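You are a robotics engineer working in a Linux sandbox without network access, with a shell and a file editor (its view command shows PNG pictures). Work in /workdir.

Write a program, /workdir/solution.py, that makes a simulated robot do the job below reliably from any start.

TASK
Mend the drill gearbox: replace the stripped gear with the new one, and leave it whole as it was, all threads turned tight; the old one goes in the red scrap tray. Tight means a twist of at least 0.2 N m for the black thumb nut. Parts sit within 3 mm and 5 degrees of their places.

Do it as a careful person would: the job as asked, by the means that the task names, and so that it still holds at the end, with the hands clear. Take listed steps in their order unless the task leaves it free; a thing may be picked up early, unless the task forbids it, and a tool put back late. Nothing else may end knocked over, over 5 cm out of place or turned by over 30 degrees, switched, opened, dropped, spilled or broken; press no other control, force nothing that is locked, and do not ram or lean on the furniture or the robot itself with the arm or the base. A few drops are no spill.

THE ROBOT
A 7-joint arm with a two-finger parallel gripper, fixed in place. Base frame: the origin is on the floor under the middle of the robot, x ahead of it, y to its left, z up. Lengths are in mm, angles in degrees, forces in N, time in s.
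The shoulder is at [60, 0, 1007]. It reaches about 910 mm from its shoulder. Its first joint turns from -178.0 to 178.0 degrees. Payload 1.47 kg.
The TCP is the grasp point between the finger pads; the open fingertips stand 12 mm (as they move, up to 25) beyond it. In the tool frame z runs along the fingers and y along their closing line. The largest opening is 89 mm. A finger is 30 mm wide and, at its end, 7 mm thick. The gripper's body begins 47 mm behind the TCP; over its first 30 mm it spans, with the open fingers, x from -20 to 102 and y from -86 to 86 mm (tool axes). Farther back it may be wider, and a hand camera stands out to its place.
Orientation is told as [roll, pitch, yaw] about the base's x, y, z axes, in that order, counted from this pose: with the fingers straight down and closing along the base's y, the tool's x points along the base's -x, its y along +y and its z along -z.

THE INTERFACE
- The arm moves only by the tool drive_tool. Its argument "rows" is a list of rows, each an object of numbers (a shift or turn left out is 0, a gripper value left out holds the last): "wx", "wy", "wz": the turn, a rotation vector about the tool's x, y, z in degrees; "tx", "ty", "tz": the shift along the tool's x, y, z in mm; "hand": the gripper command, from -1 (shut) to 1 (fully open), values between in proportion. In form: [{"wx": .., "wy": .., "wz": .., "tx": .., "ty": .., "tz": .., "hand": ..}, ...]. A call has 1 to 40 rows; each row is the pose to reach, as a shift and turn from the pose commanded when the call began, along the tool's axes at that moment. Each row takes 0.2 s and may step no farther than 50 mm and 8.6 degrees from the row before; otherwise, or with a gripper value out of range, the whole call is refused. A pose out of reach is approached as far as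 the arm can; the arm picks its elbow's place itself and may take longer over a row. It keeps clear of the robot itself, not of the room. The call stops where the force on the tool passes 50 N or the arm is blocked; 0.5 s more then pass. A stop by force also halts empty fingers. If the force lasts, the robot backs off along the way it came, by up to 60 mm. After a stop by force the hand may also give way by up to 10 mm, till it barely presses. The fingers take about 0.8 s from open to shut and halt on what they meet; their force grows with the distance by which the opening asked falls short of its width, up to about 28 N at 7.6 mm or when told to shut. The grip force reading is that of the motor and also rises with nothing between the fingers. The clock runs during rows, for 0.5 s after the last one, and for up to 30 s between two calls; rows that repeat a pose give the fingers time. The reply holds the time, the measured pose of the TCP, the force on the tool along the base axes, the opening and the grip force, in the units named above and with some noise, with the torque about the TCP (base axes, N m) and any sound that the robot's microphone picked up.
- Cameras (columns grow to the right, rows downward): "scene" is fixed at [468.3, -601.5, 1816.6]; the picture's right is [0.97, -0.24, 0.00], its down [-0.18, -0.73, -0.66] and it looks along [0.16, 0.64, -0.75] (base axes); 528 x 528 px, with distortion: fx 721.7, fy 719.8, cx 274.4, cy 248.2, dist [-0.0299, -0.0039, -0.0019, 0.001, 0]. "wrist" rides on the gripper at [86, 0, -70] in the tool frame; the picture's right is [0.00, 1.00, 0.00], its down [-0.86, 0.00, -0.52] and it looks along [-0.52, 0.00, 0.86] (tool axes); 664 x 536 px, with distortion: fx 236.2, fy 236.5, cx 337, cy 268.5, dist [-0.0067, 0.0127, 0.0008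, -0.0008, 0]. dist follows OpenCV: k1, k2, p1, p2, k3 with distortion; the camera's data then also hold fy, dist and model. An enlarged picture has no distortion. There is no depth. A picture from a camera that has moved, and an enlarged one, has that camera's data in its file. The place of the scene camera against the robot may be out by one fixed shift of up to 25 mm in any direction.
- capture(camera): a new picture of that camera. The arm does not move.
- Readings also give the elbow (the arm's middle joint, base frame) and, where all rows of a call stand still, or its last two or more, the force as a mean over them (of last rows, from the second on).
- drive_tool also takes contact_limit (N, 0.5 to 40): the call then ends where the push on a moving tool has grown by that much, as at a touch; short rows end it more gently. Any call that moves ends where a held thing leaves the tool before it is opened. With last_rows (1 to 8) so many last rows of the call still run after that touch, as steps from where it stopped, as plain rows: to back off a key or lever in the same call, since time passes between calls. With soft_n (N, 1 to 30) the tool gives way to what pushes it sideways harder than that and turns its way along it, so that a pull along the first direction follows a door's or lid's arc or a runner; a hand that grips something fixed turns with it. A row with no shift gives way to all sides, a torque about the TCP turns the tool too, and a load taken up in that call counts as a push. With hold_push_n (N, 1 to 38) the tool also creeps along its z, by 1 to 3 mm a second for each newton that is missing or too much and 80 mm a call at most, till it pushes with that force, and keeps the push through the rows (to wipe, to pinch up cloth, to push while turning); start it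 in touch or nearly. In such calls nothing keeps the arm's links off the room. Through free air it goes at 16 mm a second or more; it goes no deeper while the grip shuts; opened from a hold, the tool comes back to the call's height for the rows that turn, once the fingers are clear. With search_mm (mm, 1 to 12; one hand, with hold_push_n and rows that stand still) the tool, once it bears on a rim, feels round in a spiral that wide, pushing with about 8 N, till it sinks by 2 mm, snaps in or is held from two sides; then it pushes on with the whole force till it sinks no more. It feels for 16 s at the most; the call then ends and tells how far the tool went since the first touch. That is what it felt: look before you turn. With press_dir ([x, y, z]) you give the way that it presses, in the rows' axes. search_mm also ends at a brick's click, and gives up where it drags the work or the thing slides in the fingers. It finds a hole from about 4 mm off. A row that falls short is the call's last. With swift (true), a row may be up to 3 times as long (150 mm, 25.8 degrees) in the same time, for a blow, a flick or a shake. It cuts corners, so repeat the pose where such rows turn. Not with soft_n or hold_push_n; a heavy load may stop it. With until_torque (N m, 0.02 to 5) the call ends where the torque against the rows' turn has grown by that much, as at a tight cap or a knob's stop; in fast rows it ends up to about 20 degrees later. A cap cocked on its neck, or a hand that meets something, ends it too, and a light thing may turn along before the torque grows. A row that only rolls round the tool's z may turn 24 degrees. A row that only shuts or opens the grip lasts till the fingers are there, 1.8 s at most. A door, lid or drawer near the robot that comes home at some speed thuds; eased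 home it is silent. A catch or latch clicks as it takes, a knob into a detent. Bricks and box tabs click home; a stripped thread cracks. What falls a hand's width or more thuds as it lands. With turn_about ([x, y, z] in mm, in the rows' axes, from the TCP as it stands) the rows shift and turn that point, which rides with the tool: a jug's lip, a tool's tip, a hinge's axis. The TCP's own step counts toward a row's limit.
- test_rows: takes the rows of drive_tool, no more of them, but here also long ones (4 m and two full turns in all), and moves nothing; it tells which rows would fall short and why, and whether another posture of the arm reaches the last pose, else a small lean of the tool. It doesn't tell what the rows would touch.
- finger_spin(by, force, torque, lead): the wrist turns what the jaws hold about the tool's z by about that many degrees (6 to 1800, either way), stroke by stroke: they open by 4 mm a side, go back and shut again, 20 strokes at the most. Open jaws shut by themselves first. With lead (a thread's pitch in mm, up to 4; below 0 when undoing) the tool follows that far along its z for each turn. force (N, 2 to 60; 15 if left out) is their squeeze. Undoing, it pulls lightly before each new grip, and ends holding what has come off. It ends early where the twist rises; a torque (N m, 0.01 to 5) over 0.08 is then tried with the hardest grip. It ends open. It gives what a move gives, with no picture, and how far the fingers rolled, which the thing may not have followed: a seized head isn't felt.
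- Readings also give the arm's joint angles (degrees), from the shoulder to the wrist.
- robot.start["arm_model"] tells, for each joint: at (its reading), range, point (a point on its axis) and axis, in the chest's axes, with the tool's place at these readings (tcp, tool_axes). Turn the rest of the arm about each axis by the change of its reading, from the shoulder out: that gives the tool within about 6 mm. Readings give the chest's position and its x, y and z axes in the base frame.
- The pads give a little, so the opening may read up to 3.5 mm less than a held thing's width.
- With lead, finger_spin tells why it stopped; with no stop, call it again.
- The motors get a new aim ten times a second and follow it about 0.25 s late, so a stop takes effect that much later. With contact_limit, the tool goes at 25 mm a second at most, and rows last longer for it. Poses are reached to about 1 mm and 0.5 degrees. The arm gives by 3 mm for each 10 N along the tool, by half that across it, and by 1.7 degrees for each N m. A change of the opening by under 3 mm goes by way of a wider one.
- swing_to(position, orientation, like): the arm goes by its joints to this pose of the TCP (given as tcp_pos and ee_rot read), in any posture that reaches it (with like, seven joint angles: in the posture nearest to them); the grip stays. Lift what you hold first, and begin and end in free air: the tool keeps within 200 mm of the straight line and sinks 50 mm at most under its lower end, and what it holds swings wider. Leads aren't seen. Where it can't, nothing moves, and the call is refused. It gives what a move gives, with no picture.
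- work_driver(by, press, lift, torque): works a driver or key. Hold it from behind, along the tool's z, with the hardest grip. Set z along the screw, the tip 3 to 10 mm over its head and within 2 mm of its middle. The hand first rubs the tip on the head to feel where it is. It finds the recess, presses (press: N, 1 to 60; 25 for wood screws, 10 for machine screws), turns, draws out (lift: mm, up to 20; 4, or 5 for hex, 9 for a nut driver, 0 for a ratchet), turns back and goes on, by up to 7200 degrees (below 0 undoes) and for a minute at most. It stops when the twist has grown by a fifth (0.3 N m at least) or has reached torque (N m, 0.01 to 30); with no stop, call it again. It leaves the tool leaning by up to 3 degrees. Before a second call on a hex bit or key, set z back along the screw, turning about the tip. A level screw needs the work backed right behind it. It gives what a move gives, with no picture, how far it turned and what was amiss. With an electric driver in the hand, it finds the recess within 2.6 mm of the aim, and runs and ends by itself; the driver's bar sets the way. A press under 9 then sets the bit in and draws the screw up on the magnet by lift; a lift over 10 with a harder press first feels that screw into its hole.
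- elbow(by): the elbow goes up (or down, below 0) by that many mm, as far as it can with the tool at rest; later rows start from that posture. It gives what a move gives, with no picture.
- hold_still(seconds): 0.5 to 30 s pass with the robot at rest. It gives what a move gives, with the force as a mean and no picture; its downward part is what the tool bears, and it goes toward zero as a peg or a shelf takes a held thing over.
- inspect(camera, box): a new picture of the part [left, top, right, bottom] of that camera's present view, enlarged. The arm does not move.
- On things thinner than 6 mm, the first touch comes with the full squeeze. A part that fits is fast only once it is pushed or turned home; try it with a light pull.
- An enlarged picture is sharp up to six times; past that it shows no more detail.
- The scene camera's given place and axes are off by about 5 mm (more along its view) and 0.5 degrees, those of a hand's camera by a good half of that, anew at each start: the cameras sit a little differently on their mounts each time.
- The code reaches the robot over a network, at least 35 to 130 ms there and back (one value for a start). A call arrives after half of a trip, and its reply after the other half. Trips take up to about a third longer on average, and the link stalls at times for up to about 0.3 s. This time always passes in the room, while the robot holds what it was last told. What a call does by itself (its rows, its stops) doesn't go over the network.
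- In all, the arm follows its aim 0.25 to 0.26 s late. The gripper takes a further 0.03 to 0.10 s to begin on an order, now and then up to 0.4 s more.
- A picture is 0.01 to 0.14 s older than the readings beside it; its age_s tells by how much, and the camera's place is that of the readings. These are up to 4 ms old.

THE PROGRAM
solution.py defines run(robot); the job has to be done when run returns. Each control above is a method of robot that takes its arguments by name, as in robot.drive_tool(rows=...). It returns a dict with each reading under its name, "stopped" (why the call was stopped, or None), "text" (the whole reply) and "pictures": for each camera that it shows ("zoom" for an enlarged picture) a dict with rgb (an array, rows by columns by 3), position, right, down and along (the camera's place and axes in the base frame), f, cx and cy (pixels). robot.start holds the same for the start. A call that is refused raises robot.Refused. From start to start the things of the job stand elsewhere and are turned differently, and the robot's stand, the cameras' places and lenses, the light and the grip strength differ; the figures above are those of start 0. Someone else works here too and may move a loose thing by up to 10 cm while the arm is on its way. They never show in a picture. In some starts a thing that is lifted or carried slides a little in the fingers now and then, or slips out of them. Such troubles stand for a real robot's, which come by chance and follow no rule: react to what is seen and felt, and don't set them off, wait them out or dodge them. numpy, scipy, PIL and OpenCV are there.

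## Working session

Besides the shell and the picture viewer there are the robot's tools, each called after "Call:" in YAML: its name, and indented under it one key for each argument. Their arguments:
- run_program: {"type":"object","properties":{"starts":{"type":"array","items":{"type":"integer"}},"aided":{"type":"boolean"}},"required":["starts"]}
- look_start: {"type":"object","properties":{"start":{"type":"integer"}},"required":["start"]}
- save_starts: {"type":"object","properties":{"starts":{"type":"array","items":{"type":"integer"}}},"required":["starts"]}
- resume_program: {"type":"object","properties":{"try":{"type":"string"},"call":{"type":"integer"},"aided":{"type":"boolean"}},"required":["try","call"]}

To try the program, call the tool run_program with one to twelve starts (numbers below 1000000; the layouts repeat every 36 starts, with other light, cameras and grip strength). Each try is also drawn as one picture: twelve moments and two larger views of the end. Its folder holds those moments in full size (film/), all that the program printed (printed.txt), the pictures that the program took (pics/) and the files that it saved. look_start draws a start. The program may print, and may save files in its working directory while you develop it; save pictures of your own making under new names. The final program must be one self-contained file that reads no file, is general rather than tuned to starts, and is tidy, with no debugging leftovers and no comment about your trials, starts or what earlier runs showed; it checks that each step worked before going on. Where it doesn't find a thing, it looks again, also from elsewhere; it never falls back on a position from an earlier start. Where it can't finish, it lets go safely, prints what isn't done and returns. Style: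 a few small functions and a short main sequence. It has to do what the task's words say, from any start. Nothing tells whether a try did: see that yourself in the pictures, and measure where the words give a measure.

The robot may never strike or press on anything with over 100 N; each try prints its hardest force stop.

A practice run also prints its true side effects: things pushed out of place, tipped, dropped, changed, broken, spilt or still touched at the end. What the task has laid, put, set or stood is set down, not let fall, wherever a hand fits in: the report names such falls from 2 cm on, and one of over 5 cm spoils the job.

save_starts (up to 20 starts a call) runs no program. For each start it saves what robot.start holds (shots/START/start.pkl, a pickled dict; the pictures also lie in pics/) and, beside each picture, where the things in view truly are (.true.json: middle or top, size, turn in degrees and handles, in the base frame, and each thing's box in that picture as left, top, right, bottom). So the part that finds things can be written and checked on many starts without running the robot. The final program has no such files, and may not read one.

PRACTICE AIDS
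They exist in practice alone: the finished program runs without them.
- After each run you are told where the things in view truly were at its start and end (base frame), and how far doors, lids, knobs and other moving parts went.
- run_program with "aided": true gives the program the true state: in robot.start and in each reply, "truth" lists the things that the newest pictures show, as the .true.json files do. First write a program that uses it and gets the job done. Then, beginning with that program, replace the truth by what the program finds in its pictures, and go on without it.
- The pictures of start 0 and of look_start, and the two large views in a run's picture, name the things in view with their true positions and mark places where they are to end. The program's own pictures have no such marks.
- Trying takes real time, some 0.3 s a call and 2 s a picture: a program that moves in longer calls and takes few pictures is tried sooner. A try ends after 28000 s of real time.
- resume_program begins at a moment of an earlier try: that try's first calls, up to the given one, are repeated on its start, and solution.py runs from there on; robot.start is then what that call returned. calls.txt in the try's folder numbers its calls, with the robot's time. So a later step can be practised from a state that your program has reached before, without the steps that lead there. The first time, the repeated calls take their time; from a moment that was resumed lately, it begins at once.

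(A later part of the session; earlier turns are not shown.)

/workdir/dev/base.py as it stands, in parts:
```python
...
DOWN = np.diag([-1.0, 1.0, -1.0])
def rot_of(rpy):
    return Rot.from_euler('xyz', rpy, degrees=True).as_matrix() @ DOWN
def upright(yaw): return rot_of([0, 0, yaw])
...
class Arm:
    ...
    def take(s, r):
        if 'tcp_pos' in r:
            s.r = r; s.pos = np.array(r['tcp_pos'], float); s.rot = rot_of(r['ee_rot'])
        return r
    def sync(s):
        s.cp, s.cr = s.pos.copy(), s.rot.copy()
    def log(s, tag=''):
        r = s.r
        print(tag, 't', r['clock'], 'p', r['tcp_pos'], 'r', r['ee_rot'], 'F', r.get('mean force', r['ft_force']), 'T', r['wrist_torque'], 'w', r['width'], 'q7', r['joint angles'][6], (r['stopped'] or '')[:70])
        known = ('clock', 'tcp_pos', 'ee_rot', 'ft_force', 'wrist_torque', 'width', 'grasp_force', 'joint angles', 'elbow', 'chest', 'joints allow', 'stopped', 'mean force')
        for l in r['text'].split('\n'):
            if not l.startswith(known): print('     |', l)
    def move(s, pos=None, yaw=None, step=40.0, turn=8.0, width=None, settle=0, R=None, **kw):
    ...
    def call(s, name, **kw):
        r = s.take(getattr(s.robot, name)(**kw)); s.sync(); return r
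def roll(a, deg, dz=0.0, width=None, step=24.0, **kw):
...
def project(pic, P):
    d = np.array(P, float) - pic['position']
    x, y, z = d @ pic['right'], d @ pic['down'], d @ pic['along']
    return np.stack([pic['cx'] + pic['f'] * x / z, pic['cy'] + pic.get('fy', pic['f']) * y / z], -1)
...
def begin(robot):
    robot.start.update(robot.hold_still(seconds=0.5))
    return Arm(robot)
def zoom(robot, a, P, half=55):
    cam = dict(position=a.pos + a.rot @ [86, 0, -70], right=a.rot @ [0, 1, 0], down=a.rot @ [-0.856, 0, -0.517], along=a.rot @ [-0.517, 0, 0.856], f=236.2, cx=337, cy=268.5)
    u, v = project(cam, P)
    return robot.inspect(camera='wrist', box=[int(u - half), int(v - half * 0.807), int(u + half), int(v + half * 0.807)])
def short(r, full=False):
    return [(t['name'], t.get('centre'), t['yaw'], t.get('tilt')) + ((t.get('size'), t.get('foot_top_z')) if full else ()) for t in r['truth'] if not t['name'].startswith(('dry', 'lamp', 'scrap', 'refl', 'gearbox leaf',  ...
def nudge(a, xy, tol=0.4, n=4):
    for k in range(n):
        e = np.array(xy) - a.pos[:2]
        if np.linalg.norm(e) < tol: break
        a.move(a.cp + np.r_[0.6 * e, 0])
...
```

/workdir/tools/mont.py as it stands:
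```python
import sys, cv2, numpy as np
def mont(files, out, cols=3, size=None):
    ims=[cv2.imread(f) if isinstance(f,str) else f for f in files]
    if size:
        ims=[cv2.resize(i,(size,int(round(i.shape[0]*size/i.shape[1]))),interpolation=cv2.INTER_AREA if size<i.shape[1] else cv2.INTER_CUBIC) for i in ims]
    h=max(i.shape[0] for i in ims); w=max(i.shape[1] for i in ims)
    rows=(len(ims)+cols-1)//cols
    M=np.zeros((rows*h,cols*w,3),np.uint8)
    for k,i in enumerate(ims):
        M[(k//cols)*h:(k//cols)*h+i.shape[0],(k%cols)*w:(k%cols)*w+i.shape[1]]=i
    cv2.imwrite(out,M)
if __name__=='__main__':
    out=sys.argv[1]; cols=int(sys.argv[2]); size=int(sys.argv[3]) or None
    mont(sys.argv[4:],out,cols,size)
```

View /workdir/view/a.png

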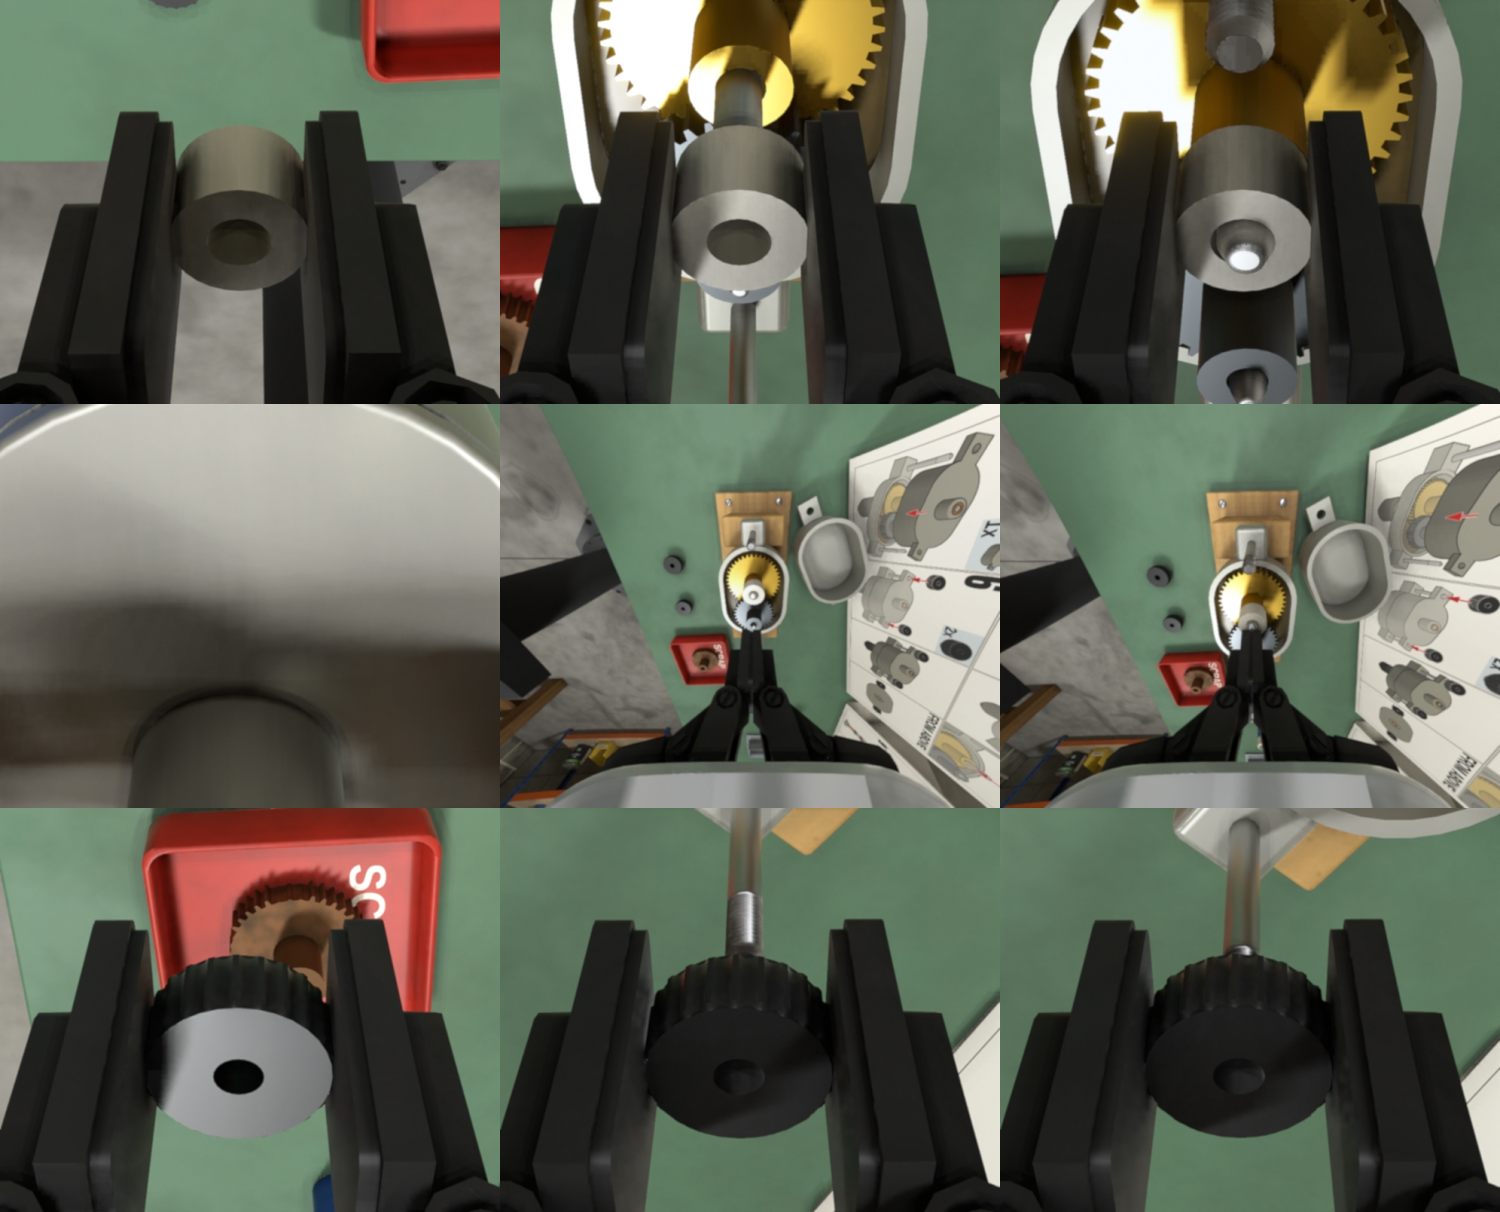

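```bash
cd /workdir; sed -n '218,252p' runs/017_start0/calls.txt | tr '\n' ';'; ls runs/017_start0/film
```

```text
218 479.3 s drive_tool;219 480.4 s drive_tool;220 483.1 s swing_to;221 484.4 s drive_tool;222 485.6 s drive_tool;223 487.3 s drive_tool;224 489.1 s drive_tool;225 489.1 s inspect;226 492.0 s swing_to;227 492.8 s drive_tool;228 493.6 s drive_tool;229 494.4 s drive_tool;230 495.2 s drive_tool;231 495.9 s drive_tool;232 496.0 s capture;233 500.2 s drive_tool;234 500.2 s capture;235 501.9 s drive_tool;236 502.8 s drive_tool;237 504.8 s swing_to;238 506.3 s drive_tool;239 507.5 s drive_tool;240 508.7 s drive_tool;241 510.3 s drive_tool;242 510.4 s inspect;243 511.9 s swing_to;244 513.2 s drive_tool;245 514.2 s drive_tool;246 515.1 s drive_tool;247 515.9 s drive_tool;248 516.7 s drive_tool;249 517.5 s drive_tool;250 517.5 s inspect;251 519.6 s drive_tool;252 519.7 s inspect;00_423s.png
01_423s.png
02_446s.png
03_446s.png
04_446s.png
05_470s.png
06_470s.png
07_495s.png
08_495s.png
09_495s.png
10_520s.png
11_520s.png
```

View /workdir/runs/017_start0/film.png

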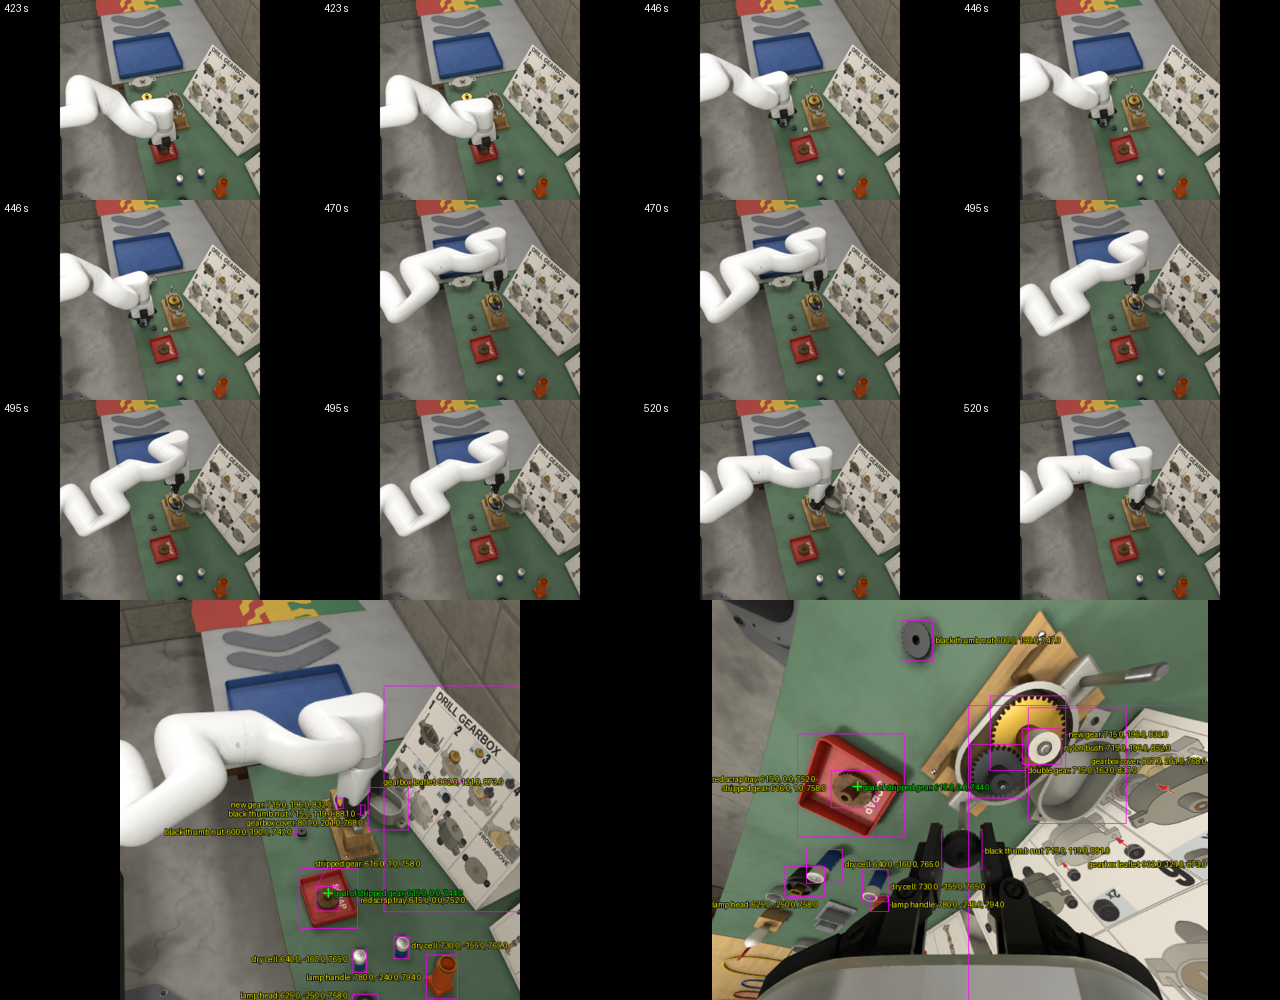

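```bash
cd /workdir
cat > dev/e12.py <<'EOF'
def run(robot):
    a = begin(robot)
    a.cp, a.cr = np.array([602, 401, 940.]), upright(180)
    def held(name):
        r = zoom(robot, a, a.pos - [0, 0, 18], 70)
        print([t for t in short(r) if name in t[0]], a.pos)
    a.move([715, 180, 940], -90, step=25); a.log('over')
    a.move([715, 180, 925]); nudge(a, [715, 180]); held('cover')
    a.move(a.cp - [0, 0, 63], step=3, contact_limit=8); a.log('in'); held('cover')
    a.move(width=89); a.move([715, 180, 930])
    a.move([599, 120, 930], width=40); a.move([599, 120, 790]); nudge(a, [599, 120]); a.move(a.cp - [0, 0, 24], step=8); a.move(width=0)
    a.move([599, 120, 930])
    a.move([715, 119, 930], step=25)
    roll(a, -120 - a.r['joint angles'][6])
    a.move([715, 119, 912]); nudge(a, [715, 119])
    a.move(a.cp - [0, 0, 16], step=2, contact_limit=5); a.log('on'); held('nut')
    for k in range(12):
        a.move(a.cp - [0, 0, 1.5] if k == 0 else a.cp, width=0)
        r = roll(a, 240, dz=0.667, step=12 if k > 7 else 24, until_torque=0.3); a.log('turn')
        print([t for t in short(a.r) if 'nut' in t[0] and t[1][2] > 800])
        if r['stopped']: break
        if k == 0:
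            a.move(a.cp + [0, 0, 5], settle=2); a.log('pull'); a.move(a.cp - [0, 0, 5])
        a.move(width=36)
        roll(a, -240)
    a.take(robot.hold_still(seconds=1)); a.log('hold')
EOF
cat dev/base.py dev/e12.py > solution.py
```

```text
(no output)
```

Call:
resume_program:
  try: "017_start0"
  call: 225
  aided: true

```text
start 0: the program ran to its end; ended at 606 s after 71 calls; force stops 0; side effects: gb nut1 is still touched; picture: runs/018_start0/film.png
truly, at the start (base frame, mm): new gear middle [606.0, 314.0, 754.0], turned -102.0 degrees; gearbox cover middle [715.0, 180.0, 858.0], turned -90.0 degrees; black thumb nut middle [715.0, 241.0, 875.0], turned -90.0 degrees; black thumb nut middle [715.0, 119.0, 875.0], turned -90.0 degrees; scrap top [615.0, 0.0, 744.0], turned -87.0 degrees; red scrap tray middle [615.0, 0.0, 752.0], turned -87.0 degrees
truly, at the end (base frame, mm): gearbox cover middle [716.0, 179.0, 859.0], turned -90.0 degrees; black thumb nut middle [600.0, 190.0, 747.0], turned 106.0 degrees; black thumb nut middle [715.0, 119.0, 875.0], turned -170.0 degrees; stripped gear middle [616.0, 1.0, 758.0], turned -90.0 degrees; scrap top [615.0, 0.0, 744.0], turned -87.0 degrees; red scrap tray middle [615.0, 0.0, 752.0], turned -87.0 degrees; gearbox leaflet middle [943.0, 119.0, 873.0], turned -73.0 degrees; dry cell middle [730.0, -155.0, 765.0], turned -90.0 degrees; dry cell middle [640.0, -160.0, 765.0], turned -65.0 degrees; lamp handle middle [780.0, -240.0, 794.0], turned -78.0 degrees; lamp head middle [625.0, -250.0, 758.0], turned 90.0 degrees
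.1 864.5]
on t 520.1 p [715.2, 118.9, 907.0] r [0.0, 0.0, -56.1] F [-0.6, -1.3, 0.9] T [0.02, -0.01, -0.02] w 26.0 q7 -117.6 stopped in row 6: the force on the tool changed by as much as was aske
[('black thumb nut', [600.0, 190.0, 747.0], 106.0, 0), ('black thumb nut', [716.0, 118.0, 887.0], 124.0, 0)] [715.2 118.9 907. ]
turn t 523.6 p [714.9, 118.8, 903.9] r [0.1, 0.1, 64.3] F [-1.1, -1.7, 0.2] T [-0.01, 0.03, -0.04] w 26.0 q7 109.2 
[('black thumb nut', [716.0, 120.0, 885.0], -116.0, 0)]
pull t 524.8 p [715.1, 119.0, 909.5] r [0.0, 0.0, 64.0] F [-0.03, 0.1, -0.13] T [0.0, -0.01, -0.02] w 26.0 q7 109.5 
turn t 532.9 p [715.3, 120.2, 904.1] r [0.0, 0.0, 63.8] F [-4.0, 0.7, 2.1] T [0.06, 0.07, 0.04] w 26.3 q7 110.0 
[('black thumb nut', [715.0, 119.0, 881.0], 3.0, 0)]
turn t 540.3 p [715.1, 119.8, 903.0] r [-0.1, -0.3, 64.2] F [1.2, 1.5, -1.0] T [0.06, -0.02, -0.05] w 26.0 q7 109.4 
[('black thumb nut', [715.0, 119.0, 880.0], 123.0, 0)]
turn t 548.0 p [715.4, 119.8, 901.3] r [0.2, -0.2, 64.2] F [0.9, 2.6, -1.0] T [0.03, -0.06, 0.01] w 26.0 q7 109.3 
[('black thumb nut', [715.0, 119.0, 879.0], -117.0, 0)]
turn t 555.3 p [715.2, 119.3, 902.6] r [0.2, 0.1, 63.9] F [-1.3, 1.7, 2.4] T [0.09, 0.0, -0.01] w 25.9 q7 109.5 
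[('black thumb nut', [715.0, 119.0, 879.0], 3.0, 0)]
turn t 562.7 p [715.5, 120.0, 900.9] r [0.2, -0.1, 64.3] F [-1.3, 1.5, 2.1] T [-0.02, 0.06, -0.01] w 25.9 q7 109.2 
[('black thumb nut', [715.0, 119.0, 878.0], 123.0, 0)]
turn t 570.5 p [715.4, 120.2, 900.5] r [-0.2, -0.5, 64.1] F [3.9, 3.1, 0.2] T [0.09, 0.03, 0.03] w 25.9 q7 109.8 
[('black thumb nut', [715.0, 119.0, 877.0], -118.0, 0)]
turn t 578.3 p [715.6, 120.4, 899.8] r [0.0, -0.2, 64.0] F [2.3, 0.9, 0.9] T [0.09, 0.01, 0.0] w 26.1 q7 110.6 
[('black thumb nut', [715.0, 119.0, 877.0], 2.0, 0)]
turn t 587.5 p [715.2, 119.8, 898.6] r [0.1, -0.2, 64.1] F [1.0, 1.8, 0.2] T [0.14, 0.04, -0.04] w 26.1 q7 109.9 
[('black thumb nut', [715.0, 119.0, 876.0], 122.0, 0)]
turn t 596.8 p [715.0, 120.0, 898.4] r [-0.1, -0.1, 63.8] F [4.2, 2.0, 1.8] T [0.16, 0.05, 0.04] w 25.7 q7 110.6 
[('black thumb nut', [715.0, 119.0, 875.0], -119.0, 0)]
turn t 604.4 p [714.7, 118.8, 898.1] r [-0.3, -0.1, -126.6] F [-0.3, 0.5, 0.9] T [0.01, -0.02, -0.13] w 25.1 q7 -48.8 stopped in row 7: the torque grew by the amount asked; the commanded p
[('black thumb nut', [715.0, 119.0, 875.0], -170.0, 0)]
hold t 606.1 p [714.7, 118.8, 898.1] r [-0.2, -0.1, -126.4] F [-0.12, 0.15, 0.45] T [0.07, 0.06, -0.03] w 25.1 q7 -49.0
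```

```bash
cd /workdir; d=$(ls -d runs/* | tail -1); head -9 $d/printed.txt; tail -1 $d/calls.txt
```

```text
over t 493.2 p [715.3, 181.8, 937.3] r [0.1, 0.3, -89.8] F [0.1, -0.1, -1.5] T [-0.02, 0.02, 0.02] w 70.2 q7 -79.8 
[('gearbox cover', [715.0, 180.0, 918.0], -90.0, 0)] [714.8 179.7 924.3]
in t 501.3 p [716.0, 179.1, 864.5] r [0.0, 0.2, -90.1] F [-1.1, 0.6, 0.5] T [-0.09, 0.08, -0.08] w 70.2 q7 -80.4 
[('gearbox cover', [716.0, 180.0, 858.0], -90.0, 0)] [716.  179.1 864.5]
on t 520.1 p [715.2, 118.9, 907.0] r [0.0, 0.0, -56.1] F [-0.6, -1.3, 0.9] T [0.02, -0.01, -0.02] w 26.0 q7 -117.6 stopped in row 6: the force on the tool changed by as much as was aske
[('black thumb nut', [600.0, 190.0, 747.0], 106.0, 0), ('black thumb nut', [716.0, 118.0, 887.0], 124.0, 0)] [715.2 118.9 907. ]
turn t 523.6 p [714.9, 118.8, 903.9] r [0.1, 0.1, 64.3] F [-1.1, -1.7, 0.2] T [-0.01, 0.03, -0.04] w 26.0 q7 109.2 
[('black thumb nut', [716.0, 120.0, 885.0], -116.0, 0)]
pull t 524.8 p [715.1, 119.0, 909.5] r [0.0, 0.0, 64.0] F [-0.03, 0.1, -0.13] T [0.0, -0.01, -0.02] w 26.0 q7 109.5 
296 606.1 s hold_still
```

```bash
cd /workdir; cat > dev/e13.py <<'EOF'
def run(robot):
    a = begin(robot)
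    a.cr = upright(a.r['ee_rot'][2])
    def tq():
        return np.mean([robot.hold_still(seconds=0.5)['wrist_torque'][2] for _ in range(2)])
    for d in [3] * 9 + [-3] * 12:
        r = roll(a, d)
        print(d, r['ee_rot'][2], r['wrist_torque'][2], round(tq(), 2), r['width'], [t[1:3] for t in short(a.r) if 'nut' in t[0] and t[1][2] > 800], r['text'].split('\n')[-1] if 'sound' in r['text'] else '')
EOF
cat dev/base.py dev/e13.py > solution.py
```

```text
(no output)
```

Call:
resume_program:
  try: "018_start0"
  call: 296
  aided: true

```text
start 0: the program ran to its end; ended at 670 s after 64 calls; force stops 0; side effects: gb nut1 is still touched; picture: runs/019_start0/film.png
truly, at the start (base frame, mm): new gear middle [606.0, 314.0, 754.0], turned -102.0 degrees; gearbox cover middle [715.0, 180.0, 858.0], turned -90.0 degrees; black thumb nut middle [715.0, 241.0, 875.0], turned -90.0 degrees; black thumb nut middle [715.0, 119.0, 875.0], turned -90.0 degrees; scrap top [615.0, 0.0, 744.0], turned -87.0 degrees; red scrap tray middle [615.0, 0.0, 752.0], turned -87.0 degrees
truly, at the end (base frame, mm): gearbox cover middle [716.0, 179.0, 859.0], turned -90.0 degrees; black thumb nut middle [600.0, 190.0, 747.0], turned 106.0 degrees; black thumb nut middle [715.0, 119.0, 875.0], turned -164.0 degrees; stripped gear middle [616.0, 1.0, 758.0], turned -90.0 degrees; scrap top [615.0, 0.0, 744.0], turned -87.0 degrees; red scrap tray middle [615.0, 0.0, 752.0], turned -87.0 degrees; gearbox leaflet middle [943.0, 119.0, 873.0], turned -73.0 degrees; dry cell middle [730.0, -155.0, 765.0], turned -90.0 degrees; dry cell middle [640.0, -160.0, 765.0], turned -65.0 degrees; lamp handle middle [780.0, -240.0, 794.0], turned -78.0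 degrees; lamp head middle [625.0, -250.0, 758.0], turned 90.0 degrees
3 -128.5 0.28 0.16 25.6 [([715.0, 119.0, 875.0], -171.0)] 
3 -131.6 0.36 0.16 25.6 [([715.0, 119.0, 875.0], -173.0)] 
3 -134.5 0.39 0.16 25.7 [([715.0, 119.0, 875.0], -175.0)] 
3 -137.6 0.28 0.18 25.7 [([715.0, 119.0, 875.0], -177.0)] 
3 -140.8 0.26 0.14 25.7 [([715.0, 119.0, 875.0], -178.0)] 
3 -143.7 0.3 0.17 26.0 [([715.0, 119.0, 875.0], -178.0)] 
3 -146.7 0.25 0.16 26.0 [([715.0, 119.0, 875.0], -179.0)] 
3 -149.7 0.21 0.11 26.0 [([715.0, 119.0, 875.0], -180.0)] 
3 -152.9 0.14 0.11 26.0 [([715.0, 119.0, 875.0], 180.0)] 
-3 -150.7 -0.16 -0.04 26.0 [([715.0, 119.0, 875.0], -179.0)] 
-3 -147.7 -0.22 -0.07 26.0 [([715.0, 119.0, 875.0], -178.0)] 
-3 -144.3 -0.17 -0.04 26.0 [([715.0, 119.0, 875.0], -177.0)] 
-3 -141.3 -0.11 -0.04 26.0 [([715.0, 119.0, 875.0], -177.0)] 
-3 -138.4 -0.09 -0.05 25.6 [([715.0, 119.0, 875.0], -176.0)] 
-3 -135.3 -0.02 0.04 25.6 [([715.0, 119.0, 875.0], -176.0)] 
-3 -132.3 -0.14 -0.05 25.1 [([715.0, 119.0, 875.0], -176.0)] 
-3 -129.6 -0.18 -0.08 25.1 [([715.0, 119.0, 875.0], -175.0)] 
-3 -126.7 -0.28 -0.08 25.1 [([715.0, 119.0, 875.0], -173.0)] 
-3 -123.4 -0.19 -0.12 25.1 [([715.0, 119.0, 875.0], -170.0)] 
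-3 -120.8 -0.17 -0.09 25.1 [([715.0, 119.0, 875.0], -167.0)] 
-3 -117.8 -0.17 -0.07 25.1 [([715.0, 119.0, 875.0], -164.0)]
```

```bash
cd /workdir; cat > dev/e14.py <<'EOF'
def run(robot):
    a = begin(robot)
    a.cr = upright(a.r['ee_rot'][2])
    a.move(width=36)
    a.move(a.cp - [0, 0, 3.5])
    for tq in (0.2, 0.3, 0.4, 0.5, 0.7, 1.0):
        r = a.call('finger_spin', by=90, torque=tq, lead=1.0); a.log(f'tq {tq}')
        print(r['stopped'], [t[1:3] for t in short(robot.capture(camera='wrist')) if 'nut' in t[0] and t[1][2] > 800])
EOF
cat dev/base.py dev/e14.py > solution.py
```

```text
(no output)
```

Call:
resume_program:
  try: "018_start0"
  call: 296
  aided: true

```text
start 0: the program ran to its end; ended at 686 s after 15 calls; force stops 0; side effects: none; picture: runs/020_start0/film.png
truly, at the start (base frame, mm): new gear middle [606.0, 314.0, 754.0], turned -102.0 degrees; gearbox cover middle [715.0, 180.0, 858.0], turned -90.0 degrees; black thumb nut middle [715.0, 241.0, 875.0], turned -90.0 degrees; black thumb nut middle [715.0, 119.0, 875.0], turned -90.0 degrees; scrap top [615.0, 0.0, 744.0], turned -87.0 degrees; red scrap tray middle [615.0, 0.0, 752.0], turned -87.0 degrees
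truly, at the end (base frame, mm): gearbox cover middle [716.0, 179.0, 859.0], turned -90.0 degrees; black thumb nut middle [600.0, 190.0, 747.0], turned 106.0 degrees; black thumb nut middle [715.0, 119.0, 875.0], turned 172.0 degrees; stripped gear middle [616.0, 1.0, 758.0], turned -90.0 degrees; scrap top [615.0, 0.0, 744.0], turned -87.0 degrees; red scrap tray middle [615.0, 0.0, 752.0], turned -87.0 degrees; gearbox leaflet middle [943.0, 119.0, 873.0], turned -73.0 degrees; dry cell middle [730.0, -155.0, 765.0], turned -90.0 degrees; dry cell middle [640.0, -160.0, 765.0], turned -65.0 degrees; lamp handle middle [780.0, -240.0, 794.0], turned -78.0 degrees; lamp head middle [625.0, -250.0, 758.0], turned 90.0 degrees
tq 0.2 t 620.5 p [714.2, 118.4, 894.6] r [-0.3, -0.1, -129.7] F [-0.03, 0.12, -0.04] T [-0.03, 0.02, 0.03] w 38.0 q7 -45.7 the twist at the wrist rose to the torque asked for
     | fingers rolled: 1.0
     | strokes: 2
the twist at the wrist rose to the torque asked for [([715.0, 119.0, 875.0], -174.0)]
tq 0.3 t 632.3 p [714.5, 118.9, 894.3] r [-0.2, -0.1, -136.4] F [-0.13, 0.06, 0.02] T [0.01, 0.04, -0.01] w 38.0 q7 -39.2 the twist at the wrist rose to the torque asked for
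     | fingers rolled: 1.0
     | strokes: 2
the twist at the wrist rose to the torque asked for [([715.0, 119.0, 875.0], -179.0)]
tq 0.4 t 641.8 p [714.5, 119.1, 894.1] r [0.1, -0.2, 133.8] F [0.08, 0.05, -0.14] T [0.01, 0.0, 0.02] w 38.0 q7 50.1 
     | fingers rolled: 90.0
     | strokes: 2
None [([715.0, 119.0, 875.0], 177.0)]
tq 0.5 t 650.6 p [714.8, 119.1, 893.9] r [0.1, 0.0, 44.0] F [0.02, -0.05, -0.1] T [-0.02, 0.01, 0.01] w 38.3 q7 137.1 
     | fingers rolled: 90.0
     | strokes: 2
None [([715.0, 119.0, 875.0], 175.0)]
tq 0.7 t 672.0 p [715.2, 118.7, 893.5] r [0.0, -0.3, 74.3] F [-0.1, 0.17, -0.14] T [0.02, 0.02, 0.02] w 38.3 q7 108.8 
     | fingers rolled: 90.0
     | strokes: 2
None [([715.0, 119.0, 875.0], 174.0)]
tq 1.0 t 685.7 p [714.9, 118.9, 893.7] r [0.6, -0.5, 44.4] F [-0.02, -0.01, 0.04] T [0.04, -0.01, 0.02] w 38.3 q7 136.9 
     | fingers rolled: 90.0
     | strokes: 2
None [([715.0, 119.0, 875.0], 172.0)]
```

```bash
cd /workdir
cat > dev/e15.py <<'EOF'
def run(robot):
    a = Arm(robot)
    S = robot.start['pictures']['scene']
    z, y = S['down'], S['right']
    P = np.array([470, -60, 1020.])
    def shot(half):
        u, v = project(S, P - z * (half * 0.8 - 10))
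        robot.inspect(camera='scene', box=[int(u - half*0.8), int(v - half*0.8), int(u + half*0.8), int(v + half*0.8)])
    R = np.c_[np.cross(y, z), y, z]
    R = Rot.from_matrix(R).as_matrix()
    if R[2, 0] > 0: R = R @ np.diag([-1, -1, 1])
    try:
        a.take(robot.swing_to(position=P.tolist(), orientation=Rot.from_matrix(R @ DOWN).as_euler('xyz', degrees=True).tolist())); a.sync()
    except robot.Refused as e:
        print(e); return
    for k in range(2):
        for w in ((89, 36, 18) if k == 0 else (18,)):
            a.move(width=w, settle=1); a.log(); shot(130)
        if k == 0: roll(a, 90 if a.r['joint angles'][6] < 0 else -90)
EOF
cat dev/base.py dev/e15.py > solution.py
```

```text
(no output)
```

Call:
run_program:
  starts: [0]

```text
start 0: the program ran to its end; ended at 9 s after 10 calls; force stops 0; side effects: none; picture: runs/021_start0/film.png
truly, at the start (base frame, mm): new gear middle [606.0, 314.0, 754.0], turned -102.0 degrees; gearbox cover middle [715.0, 180.0, 858.0], turned -90.0 degrees; black thumb nut middle [715.0, 241.0, 875.0], turned -90.0 degrees; black thumb nut middle [715.0, 119.0, 875.0], turned -90.0 degrees; scrap top [615.0, 0.0, 744.0], turned -87.0 degrees; red scrap tray middle [615.0, 0.0, 752.0], turned -87.0 degrees
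truly, at the end (base frame, mm): new gear middle [606.0, 314.0, 754.0], turned -102.0 degrees; gearbox cover middle [715.0, 180.0, 858.0], turned -90.0 degrees; black thumb nut middle [715.0, 241.0, 875.0], turned -90.0 degrees; black thumb nut middle [715.0, 119.0, 875.0], turned -90.0 degrees; scrap top [615.0, 0.0, 744.0], turned -87.0 degrees; red scrap tray middle [615.0, 0.0, 752.0], turned -87.0 degrees; dry cell middle [640.0, -160.0, 765.0], turned -65.0 degrees; lamp head middle [625.0, -250.0, 758.0], turned 90.0 degrees; dry cell middle [730.0, -155.0, 765.0], turned -90.0 degrees; reflector middle [595.0, -340.0, 748.0], turned 90.0 degrees; lamp handle middle [780.0, -240.0, 794.0], turned -78.0 degrees
 t 3.6 p [469.8, -59.8, 1019.8] r [-0.2, -48.8, -103.5] F [-0.25, -0.04, -0.02] T [0.01, 0.02, 0.0] w 88.8 q7 -52.4 
 t 5.3 p [469.8, -59.8, 1019.7] r [-0.2, -48.8, -103.5] F [0.06, 0.05, 0.03] T [-0.03, 0.0, -0.01] w 35.9 q7 -52.4 
 t 6.7 p [469.8, -59.8, 1019.7] r [-0.2, -48.8, -103.5] F [0.09, 0.11, -0.15] T [0.0, 0.0, 0.0] w 18.2 q7 -52.4 
 t 9.2 p [469.7, -60.6, 1020.2] r [48.8, 0.1, 166.3] F [-0.45, -0.13, -0.04] T [0.01, -0.03, -0.01] w 18.2 q7 37.7
```

```bash
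cd /workdir; cat > dev/grid.py <<'EOF'
import sys, json, re, glob, numpy as np, cv2
sys.path.insert(0,'dev'); sys.path.insert(0,'tools')
from base import *
from mont import mont
d=sorted(glob.glob('runs/*'))[-1]
L=[l for l in open(d+'/printed.txt') if ' p [' in l]
ims=[]
for l,f in zip(L,sorted(glob.glob(d+'/pics/*zoom.json'))):
    p=np.array(eval(re.search(r' p (\[.*?\])',l).group(1))); R=rot_of(eval(re.search(r' r (\[.*?\])',l).group(1)))
    c={k:np.array(v) for k,v in json.load(open(f)).items()}; im=cv2.imread(f[:-4]+'png')
    ax=0 if abs(R[:,0]@c['right'])>0.7 else 1
    s=2.0; U,V=np.meshgrid(np.arange(-130,130,1/s),np.arange(-240,50,1/s))
    uv=project(c,p+U[...,None]*R[:,ax]+V[...,None]*R[:,2]).astype(np.float32)
    o=cv2.remap(im,uv[...,0],uv[...,1],cv2.INTER_CUBIC)
    o=(255*(o/255.)**0.6).astype(np.uint8)
    for u in range(-120,130,20):
        cv2.line(o,(int((u+130)*s),0),(int((u+130)*s),999),(0,0,255) if u==0 else (200,120,0),1); cv2.putText(o,str(u),(int((u+130)*s)-10,12),0,0.35,(0,0,160))
    for v in range(-220,50,20):
        cv2.line(o,(0,int((v+240)*s)),(999,int((v+240)*s)),(0,0,255) if v==0 else (200,120,0),1); cv2.putText(o,str(v),(0,int((v+240)*s)),0,0.35,(0,0,160))
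    ims.append(o)
mont(ims,'view/a.png',4)
EOF
python3 dev/grid.py
```

```text
(no output)
```

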